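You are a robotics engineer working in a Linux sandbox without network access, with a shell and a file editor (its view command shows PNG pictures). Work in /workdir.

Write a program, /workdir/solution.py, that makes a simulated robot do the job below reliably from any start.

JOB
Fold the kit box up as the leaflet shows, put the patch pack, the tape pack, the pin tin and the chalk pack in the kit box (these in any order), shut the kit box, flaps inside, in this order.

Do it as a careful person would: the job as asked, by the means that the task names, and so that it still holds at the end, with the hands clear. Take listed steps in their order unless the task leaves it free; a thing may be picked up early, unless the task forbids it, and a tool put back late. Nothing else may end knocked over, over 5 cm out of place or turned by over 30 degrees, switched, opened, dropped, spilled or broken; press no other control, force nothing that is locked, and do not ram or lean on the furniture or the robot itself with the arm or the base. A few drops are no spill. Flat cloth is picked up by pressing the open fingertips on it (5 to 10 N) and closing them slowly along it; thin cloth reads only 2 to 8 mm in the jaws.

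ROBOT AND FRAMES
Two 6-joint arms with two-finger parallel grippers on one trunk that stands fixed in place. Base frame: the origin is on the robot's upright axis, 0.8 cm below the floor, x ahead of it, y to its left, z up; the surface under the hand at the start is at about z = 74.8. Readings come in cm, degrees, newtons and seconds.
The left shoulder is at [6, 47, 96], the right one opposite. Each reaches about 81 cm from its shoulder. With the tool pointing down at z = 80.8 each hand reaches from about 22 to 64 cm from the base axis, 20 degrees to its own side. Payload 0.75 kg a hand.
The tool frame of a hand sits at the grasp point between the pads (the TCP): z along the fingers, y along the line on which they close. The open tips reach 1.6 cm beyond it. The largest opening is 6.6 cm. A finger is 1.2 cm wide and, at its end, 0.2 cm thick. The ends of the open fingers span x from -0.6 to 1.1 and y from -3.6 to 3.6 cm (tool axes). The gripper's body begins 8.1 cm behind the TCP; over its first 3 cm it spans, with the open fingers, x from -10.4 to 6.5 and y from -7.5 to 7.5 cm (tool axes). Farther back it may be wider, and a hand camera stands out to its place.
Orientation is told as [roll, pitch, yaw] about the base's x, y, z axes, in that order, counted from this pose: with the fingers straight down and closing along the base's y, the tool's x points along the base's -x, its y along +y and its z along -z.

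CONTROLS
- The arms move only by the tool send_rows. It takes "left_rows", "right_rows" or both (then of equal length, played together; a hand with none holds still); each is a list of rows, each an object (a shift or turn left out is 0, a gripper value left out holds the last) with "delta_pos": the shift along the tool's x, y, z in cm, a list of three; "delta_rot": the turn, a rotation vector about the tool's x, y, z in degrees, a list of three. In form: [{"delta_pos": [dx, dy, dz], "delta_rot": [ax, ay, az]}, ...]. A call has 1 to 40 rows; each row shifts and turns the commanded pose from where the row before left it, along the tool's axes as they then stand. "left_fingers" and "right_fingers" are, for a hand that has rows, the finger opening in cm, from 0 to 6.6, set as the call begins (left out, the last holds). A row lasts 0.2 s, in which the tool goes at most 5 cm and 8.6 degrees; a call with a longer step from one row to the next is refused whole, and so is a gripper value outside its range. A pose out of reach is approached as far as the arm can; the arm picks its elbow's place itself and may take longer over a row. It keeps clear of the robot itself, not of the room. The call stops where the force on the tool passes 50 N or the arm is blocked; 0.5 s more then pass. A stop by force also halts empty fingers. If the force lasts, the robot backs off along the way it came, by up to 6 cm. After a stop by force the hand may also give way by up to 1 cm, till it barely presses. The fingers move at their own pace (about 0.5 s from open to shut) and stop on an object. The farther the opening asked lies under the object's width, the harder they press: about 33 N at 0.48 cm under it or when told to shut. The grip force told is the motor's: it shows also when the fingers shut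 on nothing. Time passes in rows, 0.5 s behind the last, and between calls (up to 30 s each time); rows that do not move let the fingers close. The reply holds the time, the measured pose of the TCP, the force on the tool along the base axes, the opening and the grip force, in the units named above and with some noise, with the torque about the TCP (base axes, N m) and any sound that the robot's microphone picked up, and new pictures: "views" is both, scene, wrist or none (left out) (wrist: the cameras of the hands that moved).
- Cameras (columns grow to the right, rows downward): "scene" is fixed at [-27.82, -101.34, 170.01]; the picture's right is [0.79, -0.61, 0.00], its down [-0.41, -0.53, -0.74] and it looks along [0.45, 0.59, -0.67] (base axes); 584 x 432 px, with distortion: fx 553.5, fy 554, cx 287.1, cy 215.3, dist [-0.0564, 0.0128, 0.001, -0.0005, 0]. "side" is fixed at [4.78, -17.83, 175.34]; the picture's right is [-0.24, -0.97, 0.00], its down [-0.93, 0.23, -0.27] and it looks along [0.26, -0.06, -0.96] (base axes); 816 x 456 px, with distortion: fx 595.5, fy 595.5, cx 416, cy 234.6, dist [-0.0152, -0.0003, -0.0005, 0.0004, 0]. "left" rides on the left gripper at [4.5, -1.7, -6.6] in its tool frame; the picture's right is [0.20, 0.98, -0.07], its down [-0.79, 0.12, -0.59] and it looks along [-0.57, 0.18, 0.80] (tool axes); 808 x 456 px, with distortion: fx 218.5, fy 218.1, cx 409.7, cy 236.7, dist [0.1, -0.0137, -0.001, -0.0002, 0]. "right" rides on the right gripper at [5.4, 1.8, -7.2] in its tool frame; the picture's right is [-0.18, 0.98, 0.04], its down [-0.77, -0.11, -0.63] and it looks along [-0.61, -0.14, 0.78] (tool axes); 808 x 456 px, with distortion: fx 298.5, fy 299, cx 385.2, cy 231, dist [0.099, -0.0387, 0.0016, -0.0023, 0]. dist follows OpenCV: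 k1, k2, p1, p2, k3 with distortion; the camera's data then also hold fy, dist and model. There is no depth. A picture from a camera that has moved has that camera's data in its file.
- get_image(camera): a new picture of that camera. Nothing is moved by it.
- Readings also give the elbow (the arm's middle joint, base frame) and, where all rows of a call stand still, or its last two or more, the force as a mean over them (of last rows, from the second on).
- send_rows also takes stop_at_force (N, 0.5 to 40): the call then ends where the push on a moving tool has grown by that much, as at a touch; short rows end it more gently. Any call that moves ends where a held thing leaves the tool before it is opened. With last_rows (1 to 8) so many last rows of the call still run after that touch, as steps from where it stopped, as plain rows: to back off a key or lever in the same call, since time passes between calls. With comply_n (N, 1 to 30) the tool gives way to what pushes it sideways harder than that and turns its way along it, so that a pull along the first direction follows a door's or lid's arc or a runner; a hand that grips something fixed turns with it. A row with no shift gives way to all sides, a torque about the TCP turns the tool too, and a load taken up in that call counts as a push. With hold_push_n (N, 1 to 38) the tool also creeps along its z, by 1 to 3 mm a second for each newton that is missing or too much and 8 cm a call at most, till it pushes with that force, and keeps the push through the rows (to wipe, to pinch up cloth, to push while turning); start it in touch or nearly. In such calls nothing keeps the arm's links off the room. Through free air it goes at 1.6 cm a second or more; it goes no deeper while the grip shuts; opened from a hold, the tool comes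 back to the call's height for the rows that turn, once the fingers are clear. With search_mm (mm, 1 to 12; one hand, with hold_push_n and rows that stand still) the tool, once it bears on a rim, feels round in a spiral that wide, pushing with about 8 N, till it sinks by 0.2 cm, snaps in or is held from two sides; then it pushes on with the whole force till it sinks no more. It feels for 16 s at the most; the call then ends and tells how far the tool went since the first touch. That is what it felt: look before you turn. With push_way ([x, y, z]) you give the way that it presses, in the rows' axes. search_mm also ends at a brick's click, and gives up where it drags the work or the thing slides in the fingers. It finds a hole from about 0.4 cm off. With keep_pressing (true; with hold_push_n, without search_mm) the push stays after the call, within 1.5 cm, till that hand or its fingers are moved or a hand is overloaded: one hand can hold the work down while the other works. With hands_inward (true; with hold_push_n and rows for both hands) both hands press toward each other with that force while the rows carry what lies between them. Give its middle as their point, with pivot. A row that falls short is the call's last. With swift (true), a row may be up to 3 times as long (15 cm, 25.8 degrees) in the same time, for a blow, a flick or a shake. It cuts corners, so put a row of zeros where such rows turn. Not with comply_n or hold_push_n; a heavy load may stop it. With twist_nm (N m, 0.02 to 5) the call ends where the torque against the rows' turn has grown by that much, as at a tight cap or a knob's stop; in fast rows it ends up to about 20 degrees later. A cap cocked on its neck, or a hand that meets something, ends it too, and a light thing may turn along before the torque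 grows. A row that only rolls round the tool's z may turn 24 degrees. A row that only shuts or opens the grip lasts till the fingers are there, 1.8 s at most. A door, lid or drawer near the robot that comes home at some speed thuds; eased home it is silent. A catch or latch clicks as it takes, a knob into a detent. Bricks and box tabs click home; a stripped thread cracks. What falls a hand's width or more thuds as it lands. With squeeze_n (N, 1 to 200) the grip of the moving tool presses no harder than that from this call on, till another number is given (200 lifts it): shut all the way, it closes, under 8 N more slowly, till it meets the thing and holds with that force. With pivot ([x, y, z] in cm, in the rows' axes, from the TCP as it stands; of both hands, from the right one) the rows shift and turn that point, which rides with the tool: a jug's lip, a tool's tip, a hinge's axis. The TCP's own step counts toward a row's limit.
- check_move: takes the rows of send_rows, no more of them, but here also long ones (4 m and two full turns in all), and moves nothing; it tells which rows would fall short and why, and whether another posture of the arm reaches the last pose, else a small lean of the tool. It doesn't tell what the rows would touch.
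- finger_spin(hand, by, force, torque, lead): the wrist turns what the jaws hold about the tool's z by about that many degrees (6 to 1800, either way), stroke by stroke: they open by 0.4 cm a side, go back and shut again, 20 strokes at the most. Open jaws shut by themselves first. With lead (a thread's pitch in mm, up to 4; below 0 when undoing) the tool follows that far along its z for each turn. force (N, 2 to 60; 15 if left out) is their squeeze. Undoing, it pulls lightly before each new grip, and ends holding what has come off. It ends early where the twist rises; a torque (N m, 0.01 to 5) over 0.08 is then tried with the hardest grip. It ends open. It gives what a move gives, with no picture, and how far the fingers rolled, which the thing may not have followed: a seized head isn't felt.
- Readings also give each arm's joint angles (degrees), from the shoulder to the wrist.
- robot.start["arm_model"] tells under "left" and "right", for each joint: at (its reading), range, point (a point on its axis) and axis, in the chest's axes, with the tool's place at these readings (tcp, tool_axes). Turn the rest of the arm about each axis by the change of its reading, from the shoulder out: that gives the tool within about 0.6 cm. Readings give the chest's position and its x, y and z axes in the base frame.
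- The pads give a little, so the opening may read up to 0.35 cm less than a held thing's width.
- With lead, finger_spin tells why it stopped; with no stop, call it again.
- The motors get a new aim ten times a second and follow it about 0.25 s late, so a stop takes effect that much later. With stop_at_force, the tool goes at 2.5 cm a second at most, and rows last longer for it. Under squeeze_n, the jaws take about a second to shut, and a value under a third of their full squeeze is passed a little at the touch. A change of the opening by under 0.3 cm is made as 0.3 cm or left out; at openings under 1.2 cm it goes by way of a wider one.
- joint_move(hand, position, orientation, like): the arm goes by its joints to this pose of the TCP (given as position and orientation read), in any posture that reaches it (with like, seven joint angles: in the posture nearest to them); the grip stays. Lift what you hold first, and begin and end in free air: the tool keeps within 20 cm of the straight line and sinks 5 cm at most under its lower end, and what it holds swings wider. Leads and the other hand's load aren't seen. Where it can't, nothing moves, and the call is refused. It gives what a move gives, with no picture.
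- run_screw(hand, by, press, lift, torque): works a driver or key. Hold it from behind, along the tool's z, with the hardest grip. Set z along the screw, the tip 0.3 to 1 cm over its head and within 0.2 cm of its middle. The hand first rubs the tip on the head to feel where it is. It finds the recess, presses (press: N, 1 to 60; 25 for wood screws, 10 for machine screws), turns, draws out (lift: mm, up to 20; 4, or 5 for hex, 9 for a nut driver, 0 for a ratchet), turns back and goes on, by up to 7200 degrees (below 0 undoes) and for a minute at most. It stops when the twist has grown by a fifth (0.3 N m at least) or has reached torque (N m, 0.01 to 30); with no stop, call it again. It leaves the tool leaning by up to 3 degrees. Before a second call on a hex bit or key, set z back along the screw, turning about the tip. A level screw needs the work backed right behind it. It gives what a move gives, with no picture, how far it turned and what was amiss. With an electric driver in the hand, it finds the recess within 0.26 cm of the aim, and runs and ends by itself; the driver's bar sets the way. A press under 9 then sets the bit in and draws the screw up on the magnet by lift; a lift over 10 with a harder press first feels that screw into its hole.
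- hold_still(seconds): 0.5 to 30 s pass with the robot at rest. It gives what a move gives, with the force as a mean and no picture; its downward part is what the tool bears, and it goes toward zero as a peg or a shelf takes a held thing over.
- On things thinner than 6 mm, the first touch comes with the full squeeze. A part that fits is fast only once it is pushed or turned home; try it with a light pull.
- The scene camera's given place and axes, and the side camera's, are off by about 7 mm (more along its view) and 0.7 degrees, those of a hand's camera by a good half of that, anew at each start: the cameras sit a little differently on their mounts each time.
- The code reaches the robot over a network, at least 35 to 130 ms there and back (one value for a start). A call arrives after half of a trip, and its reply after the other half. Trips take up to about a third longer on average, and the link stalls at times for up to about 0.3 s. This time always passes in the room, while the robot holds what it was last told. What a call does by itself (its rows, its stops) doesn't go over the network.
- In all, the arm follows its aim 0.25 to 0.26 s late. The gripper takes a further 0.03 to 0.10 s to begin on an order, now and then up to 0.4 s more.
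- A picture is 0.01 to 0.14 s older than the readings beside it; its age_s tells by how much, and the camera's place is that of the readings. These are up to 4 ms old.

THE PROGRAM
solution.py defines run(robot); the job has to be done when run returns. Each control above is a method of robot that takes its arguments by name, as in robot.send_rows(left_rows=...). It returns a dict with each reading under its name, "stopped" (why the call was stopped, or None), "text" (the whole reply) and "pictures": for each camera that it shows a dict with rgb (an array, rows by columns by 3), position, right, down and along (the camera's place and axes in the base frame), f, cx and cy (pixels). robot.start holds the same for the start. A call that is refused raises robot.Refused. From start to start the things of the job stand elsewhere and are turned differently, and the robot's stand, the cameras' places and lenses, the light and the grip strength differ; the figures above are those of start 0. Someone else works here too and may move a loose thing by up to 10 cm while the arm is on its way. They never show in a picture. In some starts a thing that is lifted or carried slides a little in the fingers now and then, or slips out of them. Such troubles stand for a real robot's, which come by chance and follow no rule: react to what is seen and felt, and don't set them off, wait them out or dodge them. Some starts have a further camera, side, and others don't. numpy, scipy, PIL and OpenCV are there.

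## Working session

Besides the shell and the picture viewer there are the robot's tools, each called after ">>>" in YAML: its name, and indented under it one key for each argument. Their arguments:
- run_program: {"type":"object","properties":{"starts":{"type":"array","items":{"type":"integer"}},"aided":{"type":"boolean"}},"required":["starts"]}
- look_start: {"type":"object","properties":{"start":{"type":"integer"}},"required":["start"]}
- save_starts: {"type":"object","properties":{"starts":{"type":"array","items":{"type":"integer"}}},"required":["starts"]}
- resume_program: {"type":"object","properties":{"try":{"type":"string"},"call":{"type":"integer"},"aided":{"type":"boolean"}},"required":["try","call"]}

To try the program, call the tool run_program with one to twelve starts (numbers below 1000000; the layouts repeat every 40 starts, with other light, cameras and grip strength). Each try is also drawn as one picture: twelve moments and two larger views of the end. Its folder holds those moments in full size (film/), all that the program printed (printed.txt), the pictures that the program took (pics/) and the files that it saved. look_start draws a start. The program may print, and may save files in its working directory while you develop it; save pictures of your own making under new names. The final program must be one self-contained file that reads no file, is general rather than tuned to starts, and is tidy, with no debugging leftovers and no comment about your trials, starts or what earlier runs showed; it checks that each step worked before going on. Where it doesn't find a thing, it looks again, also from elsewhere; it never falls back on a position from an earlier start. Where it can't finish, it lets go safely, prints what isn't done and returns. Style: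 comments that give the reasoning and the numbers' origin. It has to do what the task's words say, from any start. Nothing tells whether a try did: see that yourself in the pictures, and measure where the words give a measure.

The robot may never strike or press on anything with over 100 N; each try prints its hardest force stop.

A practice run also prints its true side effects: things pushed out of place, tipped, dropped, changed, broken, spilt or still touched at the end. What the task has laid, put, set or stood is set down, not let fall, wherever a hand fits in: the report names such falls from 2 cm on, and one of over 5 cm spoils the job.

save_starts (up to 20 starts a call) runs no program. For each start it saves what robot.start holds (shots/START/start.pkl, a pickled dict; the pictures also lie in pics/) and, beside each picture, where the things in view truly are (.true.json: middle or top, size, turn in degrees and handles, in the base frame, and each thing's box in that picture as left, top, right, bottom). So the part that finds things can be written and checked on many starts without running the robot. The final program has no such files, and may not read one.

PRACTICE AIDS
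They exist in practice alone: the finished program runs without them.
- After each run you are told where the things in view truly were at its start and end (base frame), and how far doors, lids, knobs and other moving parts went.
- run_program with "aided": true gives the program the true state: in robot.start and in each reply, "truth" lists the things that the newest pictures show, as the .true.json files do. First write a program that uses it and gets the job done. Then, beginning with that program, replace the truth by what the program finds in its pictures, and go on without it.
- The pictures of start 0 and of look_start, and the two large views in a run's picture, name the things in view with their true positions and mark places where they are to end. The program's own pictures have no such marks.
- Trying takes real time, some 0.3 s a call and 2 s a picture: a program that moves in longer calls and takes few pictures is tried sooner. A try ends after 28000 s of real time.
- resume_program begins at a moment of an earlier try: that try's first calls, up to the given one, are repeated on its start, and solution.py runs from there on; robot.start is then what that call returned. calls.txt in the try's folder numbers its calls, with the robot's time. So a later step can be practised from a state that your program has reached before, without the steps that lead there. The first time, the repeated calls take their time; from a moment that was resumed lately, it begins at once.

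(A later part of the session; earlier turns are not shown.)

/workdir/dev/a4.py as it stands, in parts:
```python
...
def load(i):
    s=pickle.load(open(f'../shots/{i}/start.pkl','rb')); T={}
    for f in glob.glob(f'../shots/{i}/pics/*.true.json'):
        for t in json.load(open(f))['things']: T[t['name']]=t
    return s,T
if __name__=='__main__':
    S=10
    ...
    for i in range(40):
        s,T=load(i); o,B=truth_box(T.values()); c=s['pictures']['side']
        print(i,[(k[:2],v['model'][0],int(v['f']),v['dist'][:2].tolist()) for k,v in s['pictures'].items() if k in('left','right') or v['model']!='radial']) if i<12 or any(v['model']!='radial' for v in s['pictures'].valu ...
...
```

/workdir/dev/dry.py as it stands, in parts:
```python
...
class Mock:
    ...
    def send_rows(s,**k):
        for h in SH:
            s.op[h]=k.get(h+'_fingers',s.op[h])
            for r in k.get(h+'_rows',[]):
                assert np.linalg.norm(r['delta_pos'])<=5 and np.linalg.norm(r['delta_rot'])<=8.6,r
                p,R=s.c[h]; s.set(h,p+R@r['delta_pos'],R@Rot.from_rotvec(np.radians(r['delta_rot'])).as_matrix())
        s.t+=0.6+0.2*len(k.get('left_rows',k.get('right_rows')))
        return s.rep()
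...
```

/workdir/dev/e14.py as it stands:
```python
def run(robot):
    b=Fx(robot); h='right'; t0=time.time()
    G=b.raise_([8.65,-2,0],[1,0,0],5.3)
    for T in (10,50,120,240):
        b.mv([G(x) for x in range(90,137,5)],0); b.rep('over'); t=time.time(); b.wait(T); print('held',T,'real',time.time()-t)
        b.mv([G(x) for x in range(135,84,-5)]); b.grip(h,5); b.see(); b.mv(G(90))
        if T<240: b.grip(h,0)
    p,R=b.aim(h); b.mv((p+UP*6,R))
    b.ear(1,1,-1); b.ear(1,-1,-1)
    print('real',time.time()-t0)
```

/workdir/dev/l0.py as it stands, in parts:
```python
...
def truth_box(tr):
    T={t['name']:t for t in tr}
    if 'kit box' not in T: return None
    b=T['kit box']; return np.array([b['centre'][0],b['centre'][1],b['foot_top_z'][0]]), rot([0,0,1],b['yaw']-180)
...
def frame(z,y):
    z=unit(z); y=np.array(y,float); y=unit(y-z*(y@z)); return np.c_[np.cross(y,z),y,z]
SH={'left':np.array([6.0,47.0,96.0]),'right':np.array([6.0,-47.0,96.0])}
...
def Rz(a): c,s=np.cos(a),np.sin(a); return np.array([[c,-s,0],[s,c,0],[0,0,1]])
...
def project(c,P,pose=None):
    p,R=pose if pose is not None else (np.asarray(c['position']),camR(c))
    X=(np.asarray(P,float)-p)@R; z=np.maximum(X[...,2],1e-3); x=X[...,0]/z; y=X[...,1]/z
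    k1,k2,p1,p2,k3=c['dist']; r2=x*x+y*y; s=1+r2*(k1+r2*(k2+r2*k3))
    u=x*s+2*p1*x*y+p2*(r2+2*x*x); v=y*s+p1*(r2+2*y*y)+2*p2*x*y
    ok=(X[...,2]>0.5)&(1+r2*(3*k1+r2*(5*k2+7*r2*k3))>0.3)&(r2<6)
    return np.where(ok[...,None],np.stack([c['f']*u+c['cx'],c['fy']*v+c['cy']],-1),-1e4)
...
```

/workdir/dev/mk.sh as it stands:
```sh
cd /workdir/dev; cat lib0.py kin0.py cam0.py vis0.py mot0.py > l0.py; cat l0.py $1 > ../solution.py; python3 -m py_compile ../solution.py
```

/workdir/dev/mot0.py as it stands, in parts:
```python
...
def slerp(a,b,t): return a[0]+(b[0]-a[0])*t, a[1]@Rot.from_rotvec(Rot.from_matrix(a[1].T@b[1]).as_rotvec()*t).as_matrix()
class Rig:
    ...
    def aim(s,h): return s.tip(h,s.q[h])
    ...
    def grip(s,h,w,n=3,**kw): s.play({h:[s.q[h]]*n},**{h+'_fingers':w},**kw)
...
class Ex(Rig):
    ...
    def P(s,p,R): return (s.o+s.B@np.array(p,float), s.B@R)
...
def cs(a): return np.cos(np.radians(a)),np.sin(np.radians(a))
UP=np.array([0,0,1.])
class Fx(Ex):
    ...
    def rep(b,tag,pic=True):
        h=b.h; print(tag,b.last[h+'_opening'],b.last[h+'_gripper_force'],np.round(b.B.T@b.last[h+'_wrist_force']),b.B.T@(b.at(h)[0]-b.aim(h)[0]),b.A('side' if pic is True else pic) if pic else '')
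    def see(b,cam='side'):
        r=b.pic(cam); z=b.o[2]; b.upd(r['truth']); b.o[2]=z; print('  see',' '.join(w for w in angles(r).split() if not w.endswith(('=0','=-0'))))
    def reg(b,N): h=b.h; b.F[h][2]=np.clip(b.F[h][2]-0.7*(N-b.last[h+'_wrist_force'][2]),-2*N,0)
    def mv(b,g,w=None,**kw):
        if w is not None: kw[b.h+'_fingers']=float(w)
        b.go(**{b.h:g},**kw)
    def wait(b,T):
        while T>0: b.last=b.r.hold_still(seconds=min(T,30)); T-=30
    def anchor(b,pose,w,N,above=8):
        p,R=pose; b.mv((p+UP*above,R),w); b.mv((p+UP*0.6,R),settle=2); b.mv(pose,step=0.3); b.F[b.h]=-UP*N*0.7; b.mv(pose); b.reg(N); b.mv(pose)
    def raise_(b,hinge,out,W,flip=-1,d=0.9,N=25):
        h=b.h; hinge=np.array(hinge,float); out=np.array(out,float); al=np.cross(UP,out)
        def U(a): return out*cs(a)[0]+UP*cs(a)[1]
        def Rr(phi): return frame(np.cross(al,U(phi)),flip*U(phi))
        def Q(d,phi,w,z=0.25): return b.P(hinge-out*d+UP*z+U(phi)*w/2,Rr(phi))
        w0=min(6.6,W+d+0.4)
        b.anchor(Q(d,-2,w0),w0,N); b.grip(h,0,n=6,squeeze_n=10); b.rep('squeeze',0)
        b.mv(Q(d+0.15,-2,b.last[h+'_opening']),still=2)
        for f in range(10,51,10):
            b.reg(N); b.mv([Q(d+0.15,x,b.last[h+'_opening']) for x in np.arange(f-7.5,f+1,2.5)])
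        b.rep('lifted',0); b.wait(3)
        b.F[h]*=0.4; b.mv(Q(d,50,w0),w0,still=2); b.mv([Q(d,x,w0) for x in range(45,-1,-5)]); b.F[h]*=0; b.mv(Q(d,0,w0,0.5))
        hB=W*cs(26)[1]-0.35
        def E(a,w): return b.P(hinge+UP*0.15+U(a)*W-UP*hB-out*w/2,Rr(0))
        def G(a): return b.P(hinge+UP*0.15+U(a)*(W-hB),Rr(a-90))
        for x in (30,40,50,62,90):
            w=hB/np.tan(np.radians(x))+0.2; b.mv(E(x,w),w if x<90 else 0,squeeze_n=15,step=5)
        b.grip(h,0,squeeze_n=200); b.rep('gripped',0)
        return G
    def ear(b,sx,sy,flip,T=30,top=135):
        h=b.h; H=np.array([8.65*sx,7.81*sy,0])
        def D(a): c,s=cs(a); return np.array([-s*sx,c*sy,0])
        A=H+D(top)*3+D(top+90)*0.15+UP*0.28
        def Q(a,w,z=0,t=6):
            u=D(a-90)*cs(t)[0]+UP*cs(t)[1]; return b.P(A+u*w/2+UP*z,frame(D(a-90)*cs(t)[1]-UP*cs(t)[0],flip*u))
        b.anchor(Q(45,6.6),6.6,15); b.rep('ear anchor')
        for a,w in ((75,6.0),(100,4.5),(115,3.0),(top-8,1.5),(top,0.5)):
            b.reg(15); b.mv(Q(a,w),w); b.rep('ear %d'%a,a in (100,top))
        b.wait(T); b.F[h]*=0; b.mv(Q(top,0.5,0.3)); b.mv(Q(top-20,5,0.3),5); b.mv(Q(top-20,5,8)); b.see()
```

>>> run_program:
  starts: [21]
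  aided: true

```text
start 21: the program ran to its end; ended at 602 s after 105 calls; force stops 0; side effects: none; picture: runs/018_start21/film.png
truly, at the start (base frame, cm): kit box middle [38.5, -10.6, 73.6], turned 170.0 degrees; patch pack middle [35.7, 28.8, 74.5], turned 119.0 degrees; kit box inside top [38.5, -10.7, 73.7], turned 170.0 degrees; tape pack middle [48.7, 17.7, 74.3], turned -111.0 degrees; pin tin middle [60.0, 18.8, 74.4], turned 78.0 degrees; chalk pack middle [56.2, 28.8, 74.4], turned -41.0 degrees; kit box right side middle [27.4, -8.5, 73.6], turned to -0.0 degrees (shut 90.0, open 0.0); kit box front wall middle [40.5, 0.1, 73.6], turned to -0.0 degrees (shut 90.0, open 0.0); kit box right front ear middle [29.4, 2.0, 73.6], turned to -0.0 degrees (shut 90.0, open 0.0); kit box wall top middle [41.0, 3.0, 73.6], turned to -0.0 degrees (shut 90.0, open 0.0); kit box inner wall middle [41.6, 5.9, 73.6], turned to -0.0 degrees (shut 90.0, open 0.0); kit box back wall middle [36.6, -21.2, 73.6], turned to -0.0 degrees (shut 90.0, open 0.0); kit box right back ear middle [25.5, -19.1, 73.6], turned to 0.0 degrees (shut 90.0, open 0.0); kit box left side middle [49.7, -12.6, 73.6], turned to -0.0 degrees (shut 90.0, open 0.0); side wall middle [50.2, 37.9, 79.5], turned -90.0 degrees; kit box left front ear middle [51.6, -2.0, 73.6], turned to -0.0 degrees (shut 90.0, open 0.0)
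truly, at the end (base frame, cm): kit box middle [39.4, -14.6, 73.6], turned -160.0 degrees; patch pack middle [35.7, 28.8, 74.5], turned 119.0 degrees; kit box inside top [39.4, -14.7, 73.8], turned -160.0 degrees; tape pack middle [48.7, 17.7, 74.3], turned -111.0 degrees; pin tin middle [60.0, 18.8, 74.4], turned 78.0 degrees; chalk pack middle [56.2, 28.8, 74.4], turned -41.0 degrees; kit box left back ear middle [53.5, -20.8, 74.5], turned to -1.3 degrees (shut 90.0, open 0.0); kit box back wall middle [43.1, -24.7, 73.6], turned to 0.1 degrees (shut 90.0, open 0.0); kit box left side middle [49.8, -10.7, 74.6], turned to 21.9 degrees (shut 90.0, open 0.0); kit box left lid wing middle [56.4, -31.1, 73.6], turned to 0.2 degrees (shut 90.0, open 0.0); kit box lid middle [46.7, -34.4, 73.6], turned to -0.1 degrees (shut 90.0, open 0.0); kit box right back ear middle [32.5, -28.6, 73.6], turned to 0.0 degrees (shut 90.0, open 0.0); kit box right side middle [28.7, -18.5, 73.6], turned to 0.0 degrees (shut 90.0, open 0.0); kit box left front ear middle [46.1, -0.6, 74.6], turned to -0.7 degrees (shut 90.0, open 0.0); kit box front wall middle [35.6, -4.4, 73.6], turned to 0.3 degrees (shut 90.0, open 0.0); kit box right lid wing middle [37.2, -38.2, 73.6], turned to 0.0 degrees (shut 90.0, open 0.0)
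truly, parts that move: kit box right side turns from 90 (shut) to 0 (open) degrees: -0 at the start, -0 to -0 on the way, 0 at the end; kit box front wall turns from 90 (shut) to 0 (open) degrees: -0 at the start, -0 to 0.4 on the way, 0.3 at the end; kit box right front ear turns from 90 (shut) to 0 (open) degrees: -0 at the start, -0 to -0 on the way, 0 at the end; kit box wall top turns from 90 (shut) to 0 (open) degrees: -0 at the start, -0 to -0 on the way, -0 at the end; kit box inner wall turns from 90 (shut) to 0 (open) degrees: -0 at the start, -0 to -0 on the way, -0 at the end; kit box back wall turns from 90 (shut) to 0 (open) degrees: -0 at the start, -0 to 0.2 on the way, 0.1 at the end; kit box right back ear turns from 90 (shut) to 0 (open) degrees: 0 at the start, 0 to 0 on the way, 0 at the end; kit box left side turns from 90 (shut) to 0 (open) degrees: -0 at the start, -0 to 61.2 on the way, 21.9 at the end
squeeze 6.29 8.9 [-2. -2. 24.] [-0.22 -0.16 -0.18] 
lifted 5.6 8.3 [ 1.  2. 28.] [-0.14 -0.11 -0.11] 
gripped 0.04 0.1 [ 5.  5. -2.] [-0.09  0.06  0.05] 
over 0.04 0.1 [-0.  0.  2.] [-0.04 -0.13 -0.05] box [36.2, -10.6, 73.6] y170.0 t0 ls=31
held 10 real 4.522045373916626
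  see box [36.2, -10.6, 73.6] y170.0 t0 ls=31
over 0.0 25.3 [-1.  0.  2.] [-0.07 -0.1  -0.12] box [35.9, -10.6, 73.6] y170.0 t0 ls=31
held 50 real 19.733538389205933
  see box [35.9, -10.6, 73.6] y170.0 t0 ls=31
over 0.0 25.2 [0. 0. 1.] [-0.03 -0.1  -0.03] box [35.9, -10.6, 73.6] y170.0 t0 ls=31
held 120 real 45.29789924621582
  see box [35.9, -10.6, 73.6] y170.0 t0 ls=31
over 0.0 25.9 [1. 1. 2.] [-0.16 -0.1  -0.11] box [35.9, -10.6, 73.6] y170.0 t0 ls=31
held 240 real 103.57518029212952
  see box [35.9, -10.6, 73.6] y170.0 t0 ls=31
ear anchor 6.59 0.3 [ 2.  3. 13.] [ 0.17  0.13 -0.11] box [35.9, -10.6, 73.6] y171.0 t0 lfe=-1 ls=12
ear 75 6.0 0.3 [ 0. -1.  4.] [ 0.28 -0.57 -0.1 ] 
ear 100 4.46 0.1 [4. 4. 9.] [ 0.23 -0.25 -0.08] box [39.2, -15.8, 73.6] y-155.0 t0 lfe=-1 ls=14
ear 115 2.93 0.0 [1. 4. 9.] [-0.14 -0.23 -0.1 ] 
ear 127 1.48 0.1 [ 2.  5. 12.] [-0.35 -0.   -0.15] 
ear 135 0.51 0.1 [-5. -5. 22.] [-0.51  0.11 -0.14] box [38.9, -15.5, 73.6] y-154.0 t0 lfe=-1 ls=22
  see box [39.0, -15.5, 73.6] y-154.0 t0 lfe=-1 ls=22
ear anchor 6.59 0.1 [-1. -0. 14.] [-0.12  0.05 -0.19] box [38.9, -15.5, 73.6] y-155.0 t0 lbe=-1 lfe=-1 ls=14
ear 75 5.99 0.1 [5. 1. 4.] [-0.19 -0.11 -0.06] 
ear 100 4.43 0.1 [ 2. -2.  9.] [-0.2  -0.71 -0.05] box [38.9, -15.5, 73.6] y-156.0 t0 lbe=-1 lfe=-1 ls=22
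ear 115 2.91 0.0 [-9. -4. 23.] [-0.36 -0.77 -0.1 ] 
ear 127 1.37 0.1 [-9. -3. 21.] [-0.27 -0.81 -0.13] 
ear 135 0.4 0.0 [-9. -4. 16.] [-0.24 -0.75 -0.15] box [39.3, -14.8, 73.6] y-160.0 t0 lbe=-1 lfe=-1 ls=22
  see box [39.4, -14.6, 73.6] y-160.0 t0 lbe=-1 lfe=-1 ls=22
real 325.8254916667938
```

```bash
cd /workdir; cat runs/018_start21/printed.txt | cut -c1-200 | head -22
```

```text
squeeze 6.29 8.9 [-2. -2. 24.] [-0.22 -0.16 -0.18] 
lifted 5.6 8.3 [ 1.  2. 28.] [-0.14 -0.11 -0.11] 
gripped 0.04 0.1 [ 5.  5. -2.] [-0.09  0.06  0.05] 
over 0.04 0.1 [-0.  0.  2.] [-0.04 -0.13 -0.05] box [36.2, -10.6, 73.6] y170.0 t0 ls=31
held 10 real 4.522045373916626
  see box [36.2, -10.6, 73.6] y170.0 t0 ls=31
over 0.0 25.3 [-1.  0.  2.] [-0.07 -0.1  -0.12] box [35.9, -10.6, 73.6] y170.0 t0 ls=31
held 50 real 19.733538389205933
  see box [35.9, -10.6, 73.6] y170.0 t0 ls=31
over 0.0 25.2 [0. 0. 1.] [-0.03 -0.1  -0.03] box [35.9, -10.6, 73.6] y170.0 t0 ls=31
held 120 real 45.29789924621582
  see box [35.9, -10.6, 73.6] y170.0 t0 ls=31
over 0.0 25.9 [1. 1. 2.] [-0.16 -0.1  -0.11] box [35.9, -10.6, 73.6] y170.0 t0 ls=31
held 240 real 103.57518029212952
  see box [35.9, -10.6, 73.6] y170.0 t0 ls=31
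ear anchor 6.59 0.3 [ 2.  3. 13.] [ 0.17  0.13 -0.11] box [35.9, -10.6, 73.6] y171.0 t0 lfe=-1 ls=12
ear 75 6.0 0.3 [ 0. -1.  4.] [ 0.28 -0.57 -0.1 ] 
ear 100 4.46 0.1 [4. 4. 9.] [ 0.23 -0.25 -0.08] box [39.2, -15.8, 73.6] y-155.0 t0 lfe=-1 ls=14
ear 115 2.93 0.0 [1. 4. 9.] [-0.14 -0.23 -0.1 ] 
ear 127 1.48 0.1 [ 2.  5. 12.] [-0.35 -0.   -0.15] 
ear 135 0.51 0.1 [-5. -5. 22.] [-0.51  0.11 -0.14] box [38.9, -15.5, 73.6] y-154.0 t0 lfe=-1 ls=22
  see box [39.0, -15.5, 73.6] y-154.0 t0 lfe=-1 ls=22
```

```bash
cd /workdir/dev; python3 - <<'EOF'
s=open('mot0.py').read()
a=s.index("        hB=W*cs(26)[1]-0.35"); b=s.index("    def ear(")
s=s[:a]+'''        hB=W*cs(28)[1]-0.35
        def E(a,w): return b.P(hinge+UP*0.15+U(a)*W-UP*hB-out*w/2,Rr(0))
        def G(a): return b.P(hinge+UP*0.15+U(a)*(W-hB),Rr(a-90))
        b.mv(E(28,hB/np.tan(np.radians(28))+0.2),0,squeeze_n=18,still=4); b.rep('bite')
        for x in (45,62,90):
            b.mv(E(x,hB/np.tan(np.radians(x))+0.2),0,step=0.4); b.rep('rise %d'%x)
        b.grip(h,0,squeeze_n=200); b.rep('gripped',0); assert b.last[h+'_opening']>0.1
        return G
'''+s[b:]
open('mot0.py','w').write(s)
EOF
sed -i 's/(10,50,120,240)/(10,50,180)/; s/T<240/T<180/' e14.py; sh mk.sh e14.py; sed -i "s/s.op\[h\]=k.get(h+'_fingers',s.op\[h\])/s.op[h]=max(0.2,k.get(h+'_fingers',s.op[h]))/" dry.py; python3 dry.py 21
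```

```text
dry ok 99 calls 96 s
```

>>> run_program:
  starts: [21]
  aided: true

```text
start 21: the program ran to its end; ended at 413 s after 96 calls; force stops 0; side effects: none; picture: runs/019_start21/film.png
truly, at the start (base frame, cm): kit box middle [38.5, -10.6, 73.6], turned 170.0 degrees; patch pack middle [35.7, 28.8, 74.5], turned 119.0 degrees; kit box inside top [38.5, -10.7, 73.7], turned 170.0 degrees; tape pack middle [48.7, 17.7, 74.3], turned -111.0 degrees; pin tin middle [60.0, 18.8, 74.4], turned 78.0 degrees; chalk pack middle [56.2, 28.8, 74.4], turned -41.0 degrees; kit box right side middle [27.4, -8.5, 73.6], turned to -0.0 degrees (shut 90.0, open 0.0); kit box front wall middle [40.5, 0.1, 73.6], turned to -0.0 degrees (shut 90.0, open 0.0); kit box right front ear middle [29.4, 2.0, 73.6], turned to -0.0 degrees (shut 90.0, open 0.0); kit box wall top middle [41.0, 3.0, 73.6], turned to -0.0 degrees (shut 90.0, open 0.0); kit box inner wall middle [41.6, 5.9, 73.6], turned to -0.0 degrees (shut 90.0, open 0.0); kit box back wall middle [36.6, -21.2, 73.6], turned to -0.0 degrees (shut 90.0, open 0.0); kit box right back ear middle [25.5, -19.1, 73.6], turned to 0.0 degrees (shut 90.0, open 0.0); kit box left side middle [49.7, -12.6, 73.6], turned to -0.0 degrees (shut 90.0, open 0.0); side wall middle [50.2, 37.9, 79.5], turned -90.0 degrees; kit box left front ear middle [51.6, -2.0, 73.6], turned to -0.0 degrees (shut 90.0, open 0.0)
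truly, at the end (base frame, cm): kit box middle [44.0, -11.4, 73.6], turned 175.0 degrees; patch pack middle [35.7, 28.8, 74.5], turned 119.0 degrees; kit box inside top [44.0, -11.5, 73.8], turned 175.0 degrees; tape pack middle [48.7, 17.7, 74.3], turned -111.0 degrees; pin tin middle [60.0, 18.8, 74.4], turned 78.0 degrees; chalk pack middle [56.2, 28.8, 74.4], turned -41.0 degrees; kit box left back ear middle [50.3, -20.8, 77.0], turned to 68.4 degrees (shut 90.0, open 0.0); kit box back wall middle [43.1, -22.2, 73.6], turned to -0.3 degrees (shut 90.0, open 0.0); kit box left side middle [53.6, -12.2, 76.1], turned to 70.4 degrees (shut 90.0, open 0.0); kit box left lid wing middle [52.5, -33.6, 73.6], turned to 0.0 degrees (shut 90.0, open 0.0); kit box lid middle [42.3, -32.4, 73.6], turned to 0.2 degrees (shut 90.0, open 0.0); kit box left front ear middle [52.0, -2.6, 76.9], turned to 58.8 degrees (shut 90.0, open 0.0); kit box right back ear middle [31.9, -21.2, 73.7], turned to 0.8 degrees (shut 90.0, open 0.0); kit box right side middle [32.8, -10.4, 73.6], turned to 0.8 degrees (shut 90.0, open 0.0); leaflet middle [71.0, -11.1, 86.7], turned -92.0 degrees; kit box right lid wing middle [32.1, -31.9, 73.6], turned to 0.4 degrees (shut 90.0, open 0.0)
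truly, parts that move: kit box right side turns from 90 (shut) to 0 (open) degrees: -0 at the start, -0 to 1.1 on the way, 0.8 at the end; kit box front wall turns from 90 (shut) to 0 (open) degrees: -0 at the start, -0 to 0.7 on the way, 0.2 at the end; kit box right front ear turns from 90 (shut) to 0 (open) degrees: -0 at the start, -0 to 0.5 on the way, 0.5 at the end; kit box wall top turns from 90 (shut) to 0 (open) degrees: -0 at the start, -0 to -0 on the way, 0 at the end; kit box inner wall turns from 90 (shut) to 0 (open) degrees: -0 at the start, -0 to -0 on the way, -0 at the end; kit box back wall turns from 90 (shut) to 0 (open) degrees: -0 at the start, -0.9 to 0.9 on the way, -0.3 at the end; kit box right back ear turns from 90 (shut) to 0 (open) degrees: 0 at the start, 0 to 0.9 on the way, 0.8 at the end; kit box left side turns from 90 (shut) to 0 (open) degrees: -0 at the start, -0 to 134.7 on the way, 70.4 at the end
squeeze 6.29 8.9 [-2. -2. 24.] [-0.25 -0.06 -0.19] 
lifted 5.6 9.4 [ 0.  0. 30.] [-0.13 -0.17 -0.15] 
bite 3.7 12.6 [-4. -4.  5.] [-0.2  -0.03  0.05] box [38.5, -10.6, 73.6] y170.0 t0 ls=33
rise 45 1.73 12.9 [0. 1. 1.] [0.04 0.16 0.28] box [39.1, -10.7, 73.6] y170.0 t0 ls=56
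rise 62 0.65 13.9 [ 3.  3. -0.] [-0.13 -0.04  0.18] box [39.3, -10.8, 73.6] y169.0 t0 ls=75
rise 90 0.32 16.0 [ 4.  5. -3.] [ 0.15 -0.03 -0.01] box [38.2, -10.6, 73.8] y169.0 t1 ls=82 rs=1
gripped 0.21 33.4 [ 4.  5. -3.] [ 0.1  -0.04 -0.01] 
over 0.19 32.7 [-0.  0.  2.] [-0.12 -0.1  -0.13] box [38.2, -10.6, 73.6] y169.0 t0 ls=133 rs=1
held 10 real 9.18986177444458
  see box [38.4, -10.9, 73.6] y170.0 t0 fw=1 ls=80 rs=1
over 0.17 33.1 [0. 1. 3.] [ 0.02 -0.02  0.08] box [38.7, -10.9, 73.6] y169.0 t0 ls=134 rs=1
held 50 real 52.81638169288635
  see box [38.6, -10.8, 73.6] y169.0 t0 lbe=-1 lfe=-1 ls=80 rs=1
over 0.17 33.3 [-0.  1.  2.] [-0.01 -0.05  0.11] box [38.8, -10.8, 73.6] y168.0 t0 lbe=-1 lfe=-1 ls=134 rs=1
held 180 real 175.43064761161804
  see box [38.7, -10.8, 73.6] y169.0 t0 fw=1 lbe=-1 lfe=-1 ls=80 rs=1
ear anchor 6.59 0.0 [-3. -4. 14.] [ 0.09  0.04 -0.1 ] box [38.7, -10.8, 73.6] y169.0 t0 lbe=-1 lfe=-1 ls=80 rs=1
ear 75 6.0 0.5 [ 0. -0.  2.] [-0.06 -0.29 -0.06] 
ear 100 4.48 0.1 [5. 7. 9.] [ 0.05 -0.07 -0.1 ] box [41.8, -15.3, 73.6] y-161.0 t0 lbe=-1 lfe=25 ls=92 rs=1
ear 115 2.93 0.0 [ 5.  8. 12.] [-0.26 -0.05 -0.16] 
ear 127 1.5 0.1 [ 2.  6. 11.] [-0.43  0.11 -0.12] 
ear 135 0.59 0.1 [-5. -3. 23.] [-0.6   0.27 -0.17] box [41.7, -15.2, 73.6] y-161.0 t0 lbe=-1 lfe=100 ls=79 rs=1
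  see box [42.1, -15.8, 73.6] y-162.0 t0 lbe=-1 lfe=59 ls=76 rs=1
ear anchor 6.54 0.2 [-1. -0. 12.] [ 0.23  0.03 -0.1 ] box [42.1, -15.8, 73.6] y-162.0 t0 lfe=59 ls=76 rbe=1 rs=1
ear 75 6.02 0.1 [6. 2. 6.] [-0.24 -0.16 -0.14] 
ear 100 4.46 0.1 [-3. -2. 15.] [-0.27 -0.72 -0.1 ] box [42.4, -14.3, 73.6] y-173.0 t0 lbe=53 lfe=59 ls=83 rbe=1 rs=1
ear 115 2.89 0.0 [-8. -4. 22.] [-0.14 -0.74 -0.12] 
ear 127 1.37 0.0 [-8. -5. 19.] [-0.21 -0.84 -0.19] 
ear 135 0.46 0.1 [-9. -5. 18.] [-0.2  -0.82 -0.16] box [43.5, -13.1, 73.6] y179.0 t0 lbe=118 lfe=59 ls=72 rbe=1 rs=1
  see box [44.0, -11.4, 73.6] y175.0 t0 lbe=68 lfe=59 ls=70 rbe=1 rs=1
real 436.10334825515747
```

```bash
cd /workdir/dev
python3 - <<'EOF'
s=open('mot0.py').read()
a=s.index("    def raise_(")
s=s[:a]+'''    def lever(b,hinge,out,w0,d,flip,top=50,N=25,T=4):
        h=b.h; al=np.cross(UP,out)
        def U(a): return out*cs(a)[0]+UP*cs(a)[1]
        def Rr(phi): return frame(np.cross(al,U(phi)),flip*U(phi))
        def Q(d,phi,w,z=0.25): return b.P(hinge-out*d+UP*z+U(phi)*w/2,Rr(phi))
        b.anchor(Q(d,-2,w0),w0,N,10); b.grip(h,0,n=6,squeeze_n=10); b.rep('squeeze',0)
        b.mv(Q(d+0.15,-2,b.last[h+'_opening']),still=2)
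        for f in range(10,top+1,10):
            b.reg(N); b.mv([Q(d+0.15,x,b.last[h+'_opening']) for x in np.arange(f-7.5,f+1,2.5)])
        b.rep('lifted'); b.wait(T)
        b.F[h]*=0.4; b.mv(Q(d,top,w0),w0,still=2); b.mv([Q(d,x,w0) for x in range(top-5,-1,-5)]); b.F[h]*=0; b.mv(Q(d,0,w0,0.5))
        return U,Rr
    def fold(b,hinge,out,W,flip=-1,d=0.9,top=135):
        h=b.h; hinge=np.array(hinge,float); out=np.array(out,float)
        U,Rr=b.lever(hinge,out,min(6.6,W+d+0.4),d,flip)
        hB=W*cs(28)[1]-0.35
        def E(a): return b.P(hinge+UP*0.15+U(a)*W-UP*hB-out*(hB/np.tan(np.radians(a))+0.2)/2,Rr(0))
        def G(a): return b.P(hinge+UP*0.15+U(a)*(W-hB),Rr(a-90))
        b.mv(E(28),0,squeeze_n=18,still=4); b.mv([E(x) for x in (45,62,90)],0,step=0.25)
        b.grip(h,0,squeeze_n=200); b.rep('gripped',0); assert b.last[h+'_opening']>0.1
        b.mv([G(x) for x in range(90,top+1,5)]); b.rep('over'); b.wait(8)
        b.mv([G(x) for x in range(top,84,-5)]); b.grip(h,3); p,R=b.aim(h); b.mv((p+UP*6,R)); b.see()
    def ear(b,sx,sy,flip,T=8,top=135,N=25):
        h=b.h; H=np.array([8.65*sx,7.81*sy,0])
        def D(a): c,s=cs(a); return np.array([-s*sx,c*sy,0])
        A=H+D(top)*3.2+D(top+90)*0.15+UP*0.28
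        def Q(a,w,z=0,t=6):
            u=D(a-90)*cs(t)[0]+UP*cs(t)[1]; return b.P(A+u*w/2+UP*z,frame(D(a-90)*cs(t)[1]-UP*cs(t)[0],flip*u))
        b.anchor(Q(45,6.6),6.6,N)
        for a,w in ((55,6.6),(65,6.6),(75,6.0),(88,5.3),(100,4.5),(115,3.0),(top-8,1.5),(top,0.5)):
            b.reg(N); b.mv(Q(a,w),w); b.rep('ear %d'%a,a in (75,top))
        b.wait(T); b.F[h]*=0; b.mv(Q(top,0.5,0.3)); b.mv(Q(top-30,5,0.3),5); b.mv(Q(top-30,5,8)); b.see()
'''
open('mot0.py','w').write(s)
EOF
cat > e15.py <<'EOF'
def run(robot):
    b=Fx(robot); h='right'; t0=time.time()
    b.fold([8.65,-2,0],[1,0,0],5.3)
    b.fold([-8.65,-2,0],[-1,0,0],5.3,flip=1)
    b.fold([0,13.6,0],[0,1,0],5.6,flip=1,d=0.7,top=140)
    b.ear(1,1,1); b.ear(-1,1,1)
    print('real',time.time()-t0)
EOF
sh mk.sh e15.py; python3 dry.py 21
```

```text
Traceback (most recent call last):
  File "/workdir/dev/dry.py", line 32, in <module>
    with contextlib.redirect_stdout(io.StringIO()): f(m)
                                                    ~^^^
  File "../solution.py", line 248, in run
    b.fold([0,13.6,0],[0,1,0],5.6,flip=1,d=0.7,top=140)
    ~~~~~~^^^^^^^^^^^^^^^^^^^^^^^^^^^^^^^^^^^^^^^^^^^^^
  File "../solution.py", line 226, in fold
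    U,Rr=b.lever(hinge,out,min(6.6,W+d+0.4),d,flip)
         ~~~~~~~^^^^^^^^^^^^^^^^^^^^^^^^^^^^^^^^^^^
  File "../solution.py", line 217, in lever
    b.anchor(Q(d,-2,w0),w0,N,10); b.grip(h,0,n=6,squeeze_n=10); b.rep('squeeze',0)
    ~~~~~~~~^^^^^^^^^^^^^^^^^^^^
  File "../solution.py", line 211, in anchor
    p,R=pose; b.mv((p+UP*above,R),w); b.mv((p+UP*0.6,R),settle=2); b.mv(pose,step=0.3); b.F[b.h]=-UP*N*0.7; b.mv(pose); b.reg(N); b.mv(pose)
              ~~~~^^^^^^^^^^^^^^^^^^
  File "../solution.py", line 207, in mv
    b.go(**{b.h:g},**kw)
    ~~~~^^^^^^^^^^^^^^^^
  File "../solution.py", line 150, in go
    for i in range(1,n+1): Q[h].append(s.solve(h,slerp(g[k-1],g[k],i/n),Q[h][-1]))
                                       ~~~~~~~^^^^^^^^^^^^^^^^^^^^^^^^^^^^^^^^^^^
  File "../solution.py", line 142, in solve
    if q is None: raise RuntimeError('reach %s %s'%(h,pose[0]))
                  ^^^^^^^^^^^^^^^^^^^^^^^^^^^^^^^^^^^^^^^^^^^^^
RuntimeError: reach right [39.68  2.55 83.52]
```

```bash
cd /workdir/dev; cat a4.py | head -20; cat > top.py <<'EOF'
import sys
from l0 import *
from a4 import load
def topview(i,s=3.0):
    st,T=load(i); o,B=truth_box(list(T.values())); c=st['pictures']['side']
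    ys=np.arange(50,-75,-1/s); xs=np.arange(85,0,-1/s); X,Y=np.meshgrid(xs,ys,indexing='ij')
    uv=project(c,np.stack([X,Y,np.full_like(X,o[2])],-1)).astype(np.float32)
    im=cv2.remap(np.ascontiguousarray(c['rgb'][...,::-1]),uv[...,0],uv[...,1],cv2.INTER_LINEAR)
    c=st['pictures']['scene']; uv2=project(c,np.stack([X,Y,np.full_like(X,o[2])],-1)).astype(np.float32)
    im2=cv2.remap(np.ascontiguousarray(c['rgb'][...,::-1]),uv2[...,0],uv2[...,1],cv2.INTER_LINEAR); m=im.sum(2)==0; im[m]=im2[m]
    px=lambda p:(int((50-p[1])*s),int((85-p[0])*s))
    for h in SH: cv2.circle(im,px(SH[h]),int(56*s),(255,255,0),1)
    cv2.putText(im,str(i),(4,16),0,0.6,(0,0,255),2)
    return im
if __name__=='__main__':
    I=[int(a) for a in sys.argv[1:]]; ims=[topview(i) for i in I]
    cv2.imwrite('../pics/m.png',np.vstack([np.hstack(ims[k:k+5]) for k in range(0,len(ims),5)]))
EOF
python3 top.py $(seq 0 19) >/dev/null
```

```text
from l0 import *
import json,glob
def load(i):
    s=pickle.load(open(f'../shots/{i}/start.pkl','rb')); T={}
    for f in glob.glob(f'../shots/{i}/pics/*.true.json'):
        for t in json.load(open(f))['things']: T[t['name']]=t
    return s,T
if __name__=='__main__':
    S=10
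    Y,X=np.meshgrid(np.arange(-36*S,22*S+1)/S,np.arange(-16*S,16*S+1)/S)
    ims=[]
    for i in range(40):
        s,T=load(i); o,B=truth_box(T.values()); c=s['pictures']['side']
        print(i,[(k[:2],v['model'][0],int(v['f']),v['dist'][:2].tolist()) for k,v in s['pictures'].items() if k in('left','right') or v['model']!='radial']) if i<12 or any(v['model']!='radial' for v in s['pictures'].values()) else 0
        uv=project(c,o+np.stack([X,Y,X*0+0.3],-1)@B.T).astype(np.float32)
        ims.append(cv2.remap(c['rgb'],uv[...,0],uv[...,1],cv2.INTER_CUBIC))
    ref=ims[1][...,0].astype(np.float32); out=[];Ws=[]
    for im in ims:
        g=im[...,0].astype(np.float32)
        try:
```

View /workdir/pics/m.png

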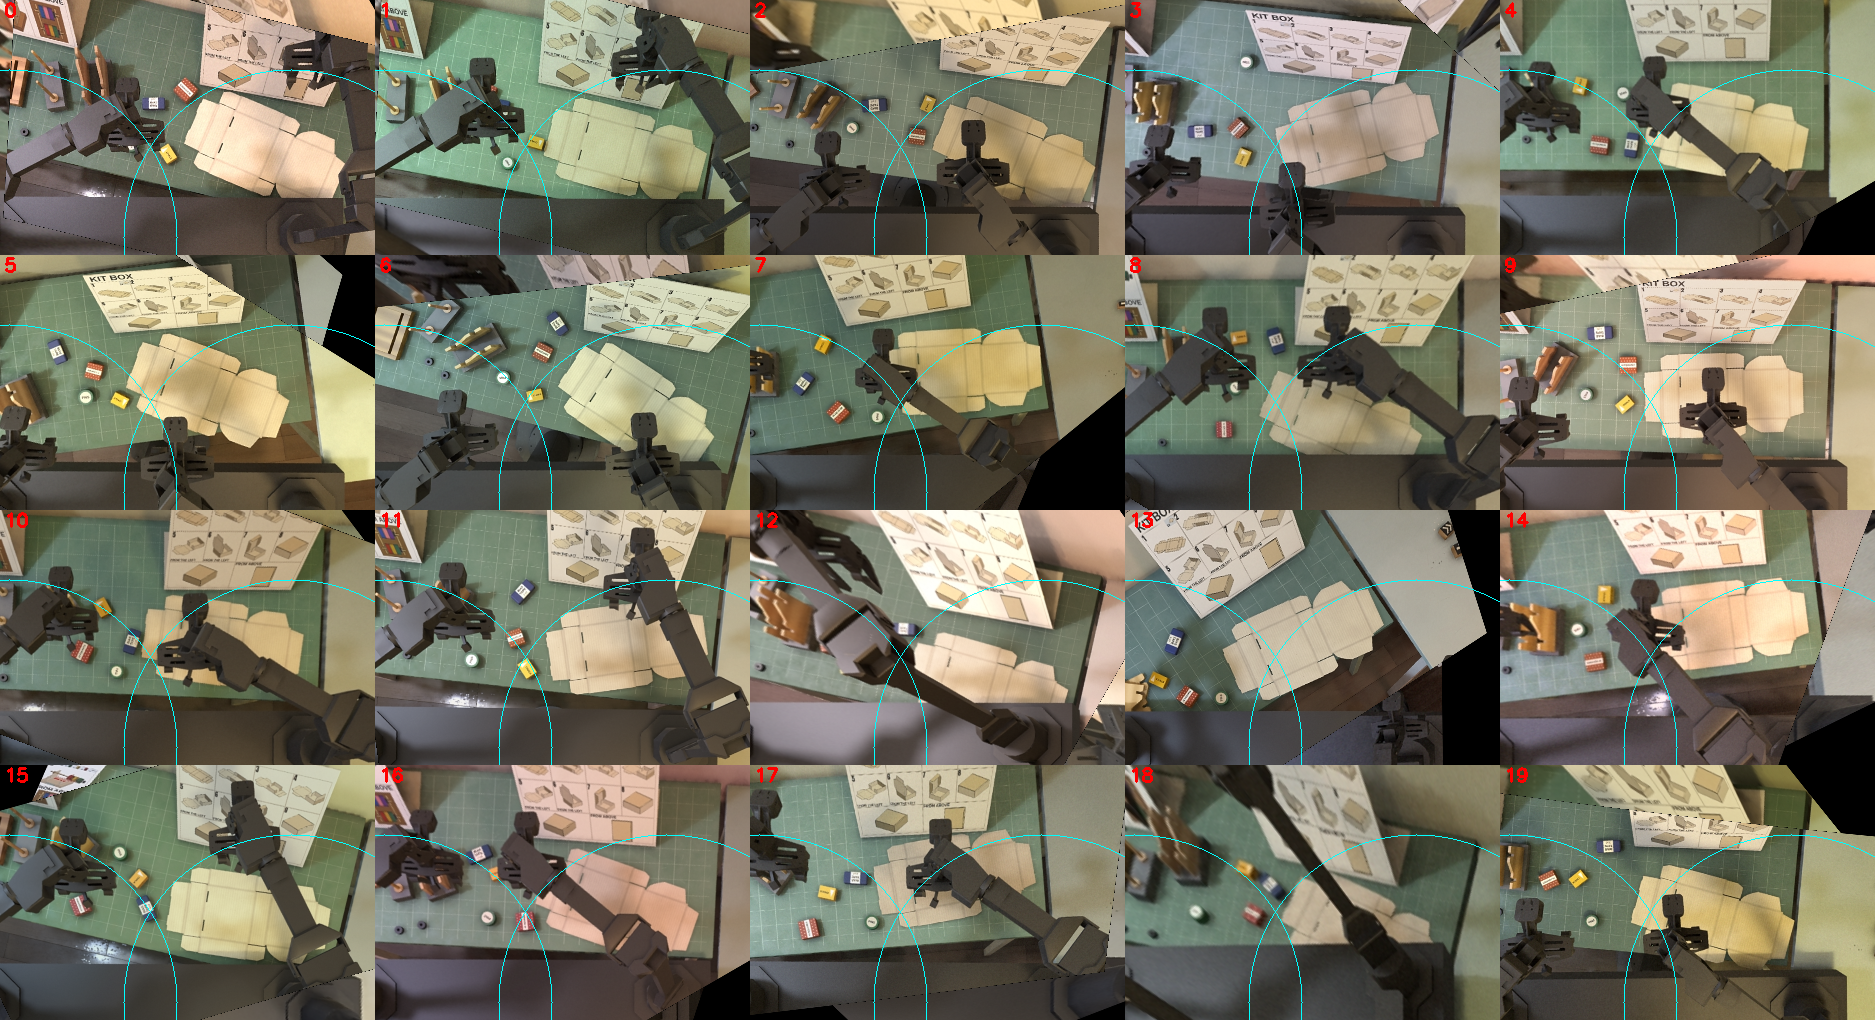

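```bash
cd /workdir/dev; cat >> mot0.py <<'EOF'
    def drag(b,xy,yaw,N=14):
        h=b.h; Rl=frame(-UP,[0,1,0]); b.anchor(b.P([0,-3,0.28],Rl),6.6,N); a=b.aim(h)
        b.o=np.r_[xy,b.o[2]]; b.B=Rz(np.radians(yaw)); g=b.P([0,-3,0.28],Rl); n=int(np.linalg.norm(a[0]-g[0])/3)+1
        for i in range(n): b.reg(N); b.mv(slerp(a,g,(i+1)/n),step=0.6); b.rep('drag',0)
        b.F[h]*=0; b.mv([g,(g[0]+UP*8,g[1])]); b.see()
EOF
sed -i 's/    b.fold(\[8.65/    b.drag([38,-21],-5); b.fold([8.65/' e15.py; sh mk.sh e15.py; python3 dry.py 21
```

```text
Traceback (most recent call last):
  File "/workdir/dev/dry.py", line 32, in <module>
    with contextlib.redirect_stdout(io.StringIO()): f(m)
                                                    ~^^^
  File "../solution.py", line 253, in run
    b.fold([0,13.6,0],[0,1,0],5.6,flip=1,d=0.7,top=140)
    ~~~~~~^^^^^^^^^^^^^^^^^^^^^^^^^^^^^^^^^^^^^^^^^^^^^
  File "../solution.py", line 226, in fold
    U,Rr=b.lever(hinge,out,min(6.6,W+d+0.4),d,flip)
         ~~~~~~~^^^^^^^^^^^^^^^^^^^^^^^^^^^^^^^^^^^
  File "../solution.py", line 217, in lever
    b.anchor(Q(d,-2,w0),w0,N,10); b.grip(h,0,n=6,squeeze_n=10); b.rep('squeeze',0)
    ~~~~~~~~^^^^^^^^^^^^^^^^^^^^
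  File "../solution.py", line 211, in anchor
    p,R=pose; b.mv((p+UP*above,R),w); b.mv((p+UP*0.6,R),settle=2); b.mv(pose,step=0.3); b.F[b.h]=-UP*N*0.7; b.mv(pose); b.reg(N); b.mv(pose)
              ~~~~^^^^^^^^^^^^^^^^^^
  File "../solution.py", line 207, in mv
    b.go(**{b.h:g},**kw)
    ~~~~^^^^^^^^^^^^^^^^
  File "../solution.py", line 150, in go
    for i in range(1,n+1): Q[h].append(s.solve(h,slerp(g[k-1],g[k],i/n),Q[h][-1]))
                                       ~~~~~~~^^^^^^^^^^^^^^^^^^^^^^^^^^^^^^^^^^^
  File "../solution.py", line 142, in solve
    if q is None: raise RuntimeError('reach %s %s'%(h,pose[0]))
                  ^^^^^^^^^^^^^^^^^^^^^^^^^^^^^^^^^^^^^^^^^^^^^
RuntimeError: reach right [39.68  2.55 83.52]
```

```bash
cd /workdir/dev; sed -i "s/        r=b.pic(cam); z=b.o\[2\]; b.upd/        if hasattr(b.r,'op') and isinstance(b.r.op,dict): return\n        r=b.pic(cam); z=b.o[2]; b.upd/" mot0.py; sh mk.sh e15.py; python3 dry.py 21
```

```text
dry ok 138 calls 172 s
```

>>> run_program:
  starts: [21]
  aided: true

```text
start 21: the program ran to its end; ended at 250 s after 143 calls; force stops 0; side effects: none; picture: runs/020_start21/film.png
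truly, at the start (base frame, cm): kit box middle [38.5, -10.6, 73.6], turned 170.0 degrees; patch pack middle [35.7, 28.8, 74.5], turned 119.0 degrees; kit box inside top [38.5, -10.7, 73.7], turned 170.0 degrees; tape pack middle [48.7, 17.7, 74.3], turned -111.0 degrees; pin tin middle [60.0, 18.8, 74.4], turned 78.0 degrees; chalk pack middle [56.2, 28.8, 74.4], turned -41.0 degrees; kit box right side middle [27.4, -8.5, 73.6], turned to -0.0 degrees (shut 90.0, open 0.0); kit box front wall middle [40.5, 0.1, 73.6], turned to -0.0 degrees (shut 90.0, open 0.0); kit box right front ear middle [29.4, 2.0, 73.6], turned to -0.0 degrees (shut 90.0, open 0.0); kit box wall top middle [41.0, 3.0, 73.6], turned to -0.0 degrees (shut 90.0, open 0.0); kit box inner wall middle [41.6, 5.9, 73.6], turned to -0.0 degrees (shut 90.0, open 0.0); kit box back wall middle [36.6, -21.2, 73.6], turned to -0.0 degrees (shut 90.0, open 0.0); kit box right back ear middle [25.5, -19.1, 73.6], turned to 0.0 degrees (shut 90.0, open 0.0); kit box left side middle [49.7, -12.6, 73.6], turned to -0.0 degrees (shut 90.0, open 0.0); side wall middle [50.2, 37.9, 79.5], turned -90.0 degrees; kit box left front ear middle [51.6, -2.0, 73.6], turned to -0.0 degrees (shut 90.0, open 0.0)
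truly, at the end (base frame, cm): kit box middle [37.9, -24.6, 73.6], turned 171.0 degrees; patch pack middle [35.7, 28.8, 74.5], turned 119.0 degrees; kit box inside top [37.9, -24.8, 73.8], turned 171.0 degrees; tape pack middle [48.7, 17.7, 74.3], turned -111.0 degrees; pin tin middle [60.0, 18.8, 74.4], turned 78.0 degrees; chalk pack middle [56.2, 28.8, 74.4], turned -41.0 degrees; kit box right front ear middle [32.6, -15.1, 77.0], turned to 75.9 degrees (shut 90.0, open 0.0); kit box inner wall middle [40.3, -10.1, 76.2], turned to 73.9 degrees (shut 90.0, open 0.0); kit box front wall middle [39.6, -13.9, 73.6], turned to -0.0 degrees (shut 90.0, open 0.0); kit box right side middle [28.5, -23.1, 76.1], turned to 71.4 degrees (shut 90.0, open 0.0); kit box wall top middle [40.1, -11.0, 73.6], turned to 3.7 degrees (shut 90.0, open 0.0); kit box left front ear middle [46.3, -17.1, 77.1], turned to 71.0 degrees (shut 90.0, open 0.0); kit box left side middle [47.4, -26.2, 76.1], turned to 67.7 degrees (shut 90.0, open 0.0); kit box right back ear middle [26.8, -33.7, 76.1], turned to -0.0 degrees (shut 90.0, open 0.0); kit box back wall middle [36.1, -35.3, 73.6], turned to 0.0 degrees (shut 90.0, open 0.0); kit box left back ear middle [45.7, -36.8, 76.0], turned to -0.3 degrees (shut 90.0, open 0.0)
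truly, parts that move: kit box right side turns from 90 (shut) to 0 (open) degrees: -0 at the start, -0 to 133.2 on the way, 71.4 at the end; kit box front wall turns from 90 (shut) to 0 (open) degrees: -0 at the start, -1.5 to 2 on the way, -0 at the end; kit box right front ear turns from 90 (shut) to 0 (open) degrees: -0 at the start, -0 to 128.6 on the way, 75.9 at the end; kit box wall top turns from 90 (shut) to 0 (open) degrees: -0 at the start, -0 to 15.9 on the way, 3.7 at the end; kit box inner wall turns from 90 (shut) to 0 (open) degrees: -0 at the start, -0 to 126.5 on the way, 73.9 at the end; kit box back wall turns from 90 (shut) to 0 (open) degrees: -0 at the start, -0.3 to 0.5 on the way, 0 at the end; kit box right back ear turns from 90 (shut) to 0 (open) degrees: 0 at the start, 0 to 0.3 on the way, -0 at the end; kit box left side turns from 90 (shut) to 0 (open) degrees: -0 at the start, -0 to 134.5 on the way, 67.7 at the end
ee box [38.1, -19.1, 73.6] y174.0 t0
squeeze 5.97 9.4 [-4. -3. 20.] [-0.17  0.11 -0.16] 
lifted 5.4 7.9 [ 0.  1. 29.] [-0.1  -0.12 -0.13] box [37.8, -19.1, 73.6] y173.0 t0 ls=58
gripped 0.29 32.4 [ 2.  2. -0.] [ 0.02 -0.01  0.03] 
over 0.19 33.2 [-0. -0.  4.] [-0.07 -0.08  0.01] box [38.3, -19.4, 73.6] y173.0 t0 ls=134
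  see box [38.3, -19.3, 73.6] y174.0 t0 fw=1 ls=79
squeeze 6.33 9.2 [-1. -1. 19.] [ 0.09  0.24 -0.1 ] 
lifted 5.62 8.5 [-3. -1. 26.] [-0.13  0.18 -0.08] box [38.3, -19.3, 73.6] y174.0 t0 fw=1 ls=79 rfe=1 rs=62
gripped 0.21 33.4 [-1. -2.  2.] [-0.05 -0.01 -0.11] 
over 0.19 33.0 [-2. -3.  1.] [-0.09 -0.05 -0.09] box [38.7, -19.4, 73.7] y174.0 t1 ls=79 rs=133
  see box [38.4, -19.5, 73.6] y173.0 t0 ls=79 rs=78
squeeze 6.12 8.4 [-2. -3. 24.] [ 0.02 -0.12 -0.18] 
lifted 5.55 9.1 [-1. -1. 34.] [-0.05 -0.1  -0.14] box [38.4, -19.9, 73.6] y174.0 t0 iw=51 ls=79 rs=78 wt=10
gripped 0.21 33.0 [ 1.  3. -2.] [ 0.03 -0.05 -0.14] 
over 0.19 33.7 [ 1. -0.  3.] [-0.15  0.   -0.17] box [37.8, -20.4, 73.6] y173.0 t0 fw=1 iw=125 ls=79 rs=78 wt=14
  see box [37.6, -20.0, 73.6] y172.0 t0 fw=1 iw=74 ls=79 rs=78 wt=4
ear 55 6.54 0.0 [ 3.  2. 21.] [ 0.12  0.17 -0.18] 
ear 65 6.44 0.1 [ 7.  8. 19.] [ 0.12  0.25 -0.13] 
ear 75 5.85 0.0 [ 5.  7. 16.] [-0.04  0.04 -0.18] box [37.5, -20.5, 73.6] y175.0 t0 fw=1 iw=74 lfe=21 ls=90 rs=78 wt=4
ear 88 5.17 0.1 [ 5.  6. 18.] [-0.06  0.15 -0.13] 
ear 100 4.35 0.0 [ 6.  9. 21.] [-0.09  0.19 -0.13] 
ear 115 2.94 0.0 [ 5.  8. 24.] [-0.27  0.38 -0.13] 
ear 127 1.46 0.0 [-0.  3. 29.] [-0.48  0.6  -0.13] 
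ear 135 0.46 0.1 [-4.  1. 31.] [-0.58  0.61 -0.17] box [37.6, -20.6, 73.6] y177.0 t0 iw=74 lfe=121 ls=72 rs=78 wt=4
  see box [39.3, -22.5, 73.6] y-177.0 t0 iw=74 lfe=72 ls=68 rs=78 wt=4
ear 55 6.54 0.1 [-1. -0. 23.] [ 0.12  0.08 -0.14] 
ear 65 6.55 0.2 [-0. -1. 27.] [ 0.19  0.   -0.14] 
ear 75 5.95 0.8 [-3. -5. 33.] [ 0.04 -0.07 -0.16] box [39.4, -22.5, 73.6] y-178.0 t0 iw=74 lfe=71 ls=68 rfe=21 rs=96 wt=4
ear 88 5.47 5.9 [ 4.  2. 21.] [ 0.01  0.01 -0.08] 
ear 100 4.45 0.1 [ 3.  3. 15.] [-0.12 -0.01 -0.15] 
ear 115 2.96 0.0 [ 3.  4. 18.] [-0.08  0.15 -0.11] 
ear 127 1.41 0.0 [ 4.  5. 20.] [-0.01  0.18 -0.13] 
  !! ['stopped in row 2 (right hand): the held thing left the tool; the commanded pose is now the measured one']
ear 135 0.44 0.9 [ 1. -0.  3.] [0. 0. 0.] box [38.3, -24.1, 73.6] y170.0 t0 iw=74 lfe=71 ls=68 rfe=129 rs=75 wt=4
  see box [37.9, -24.6, 73.6] y171.0 t0 iw=74 lfe=71 ls=68 rfe=76 rs=71 wt=4
real 264.84240436553955
```

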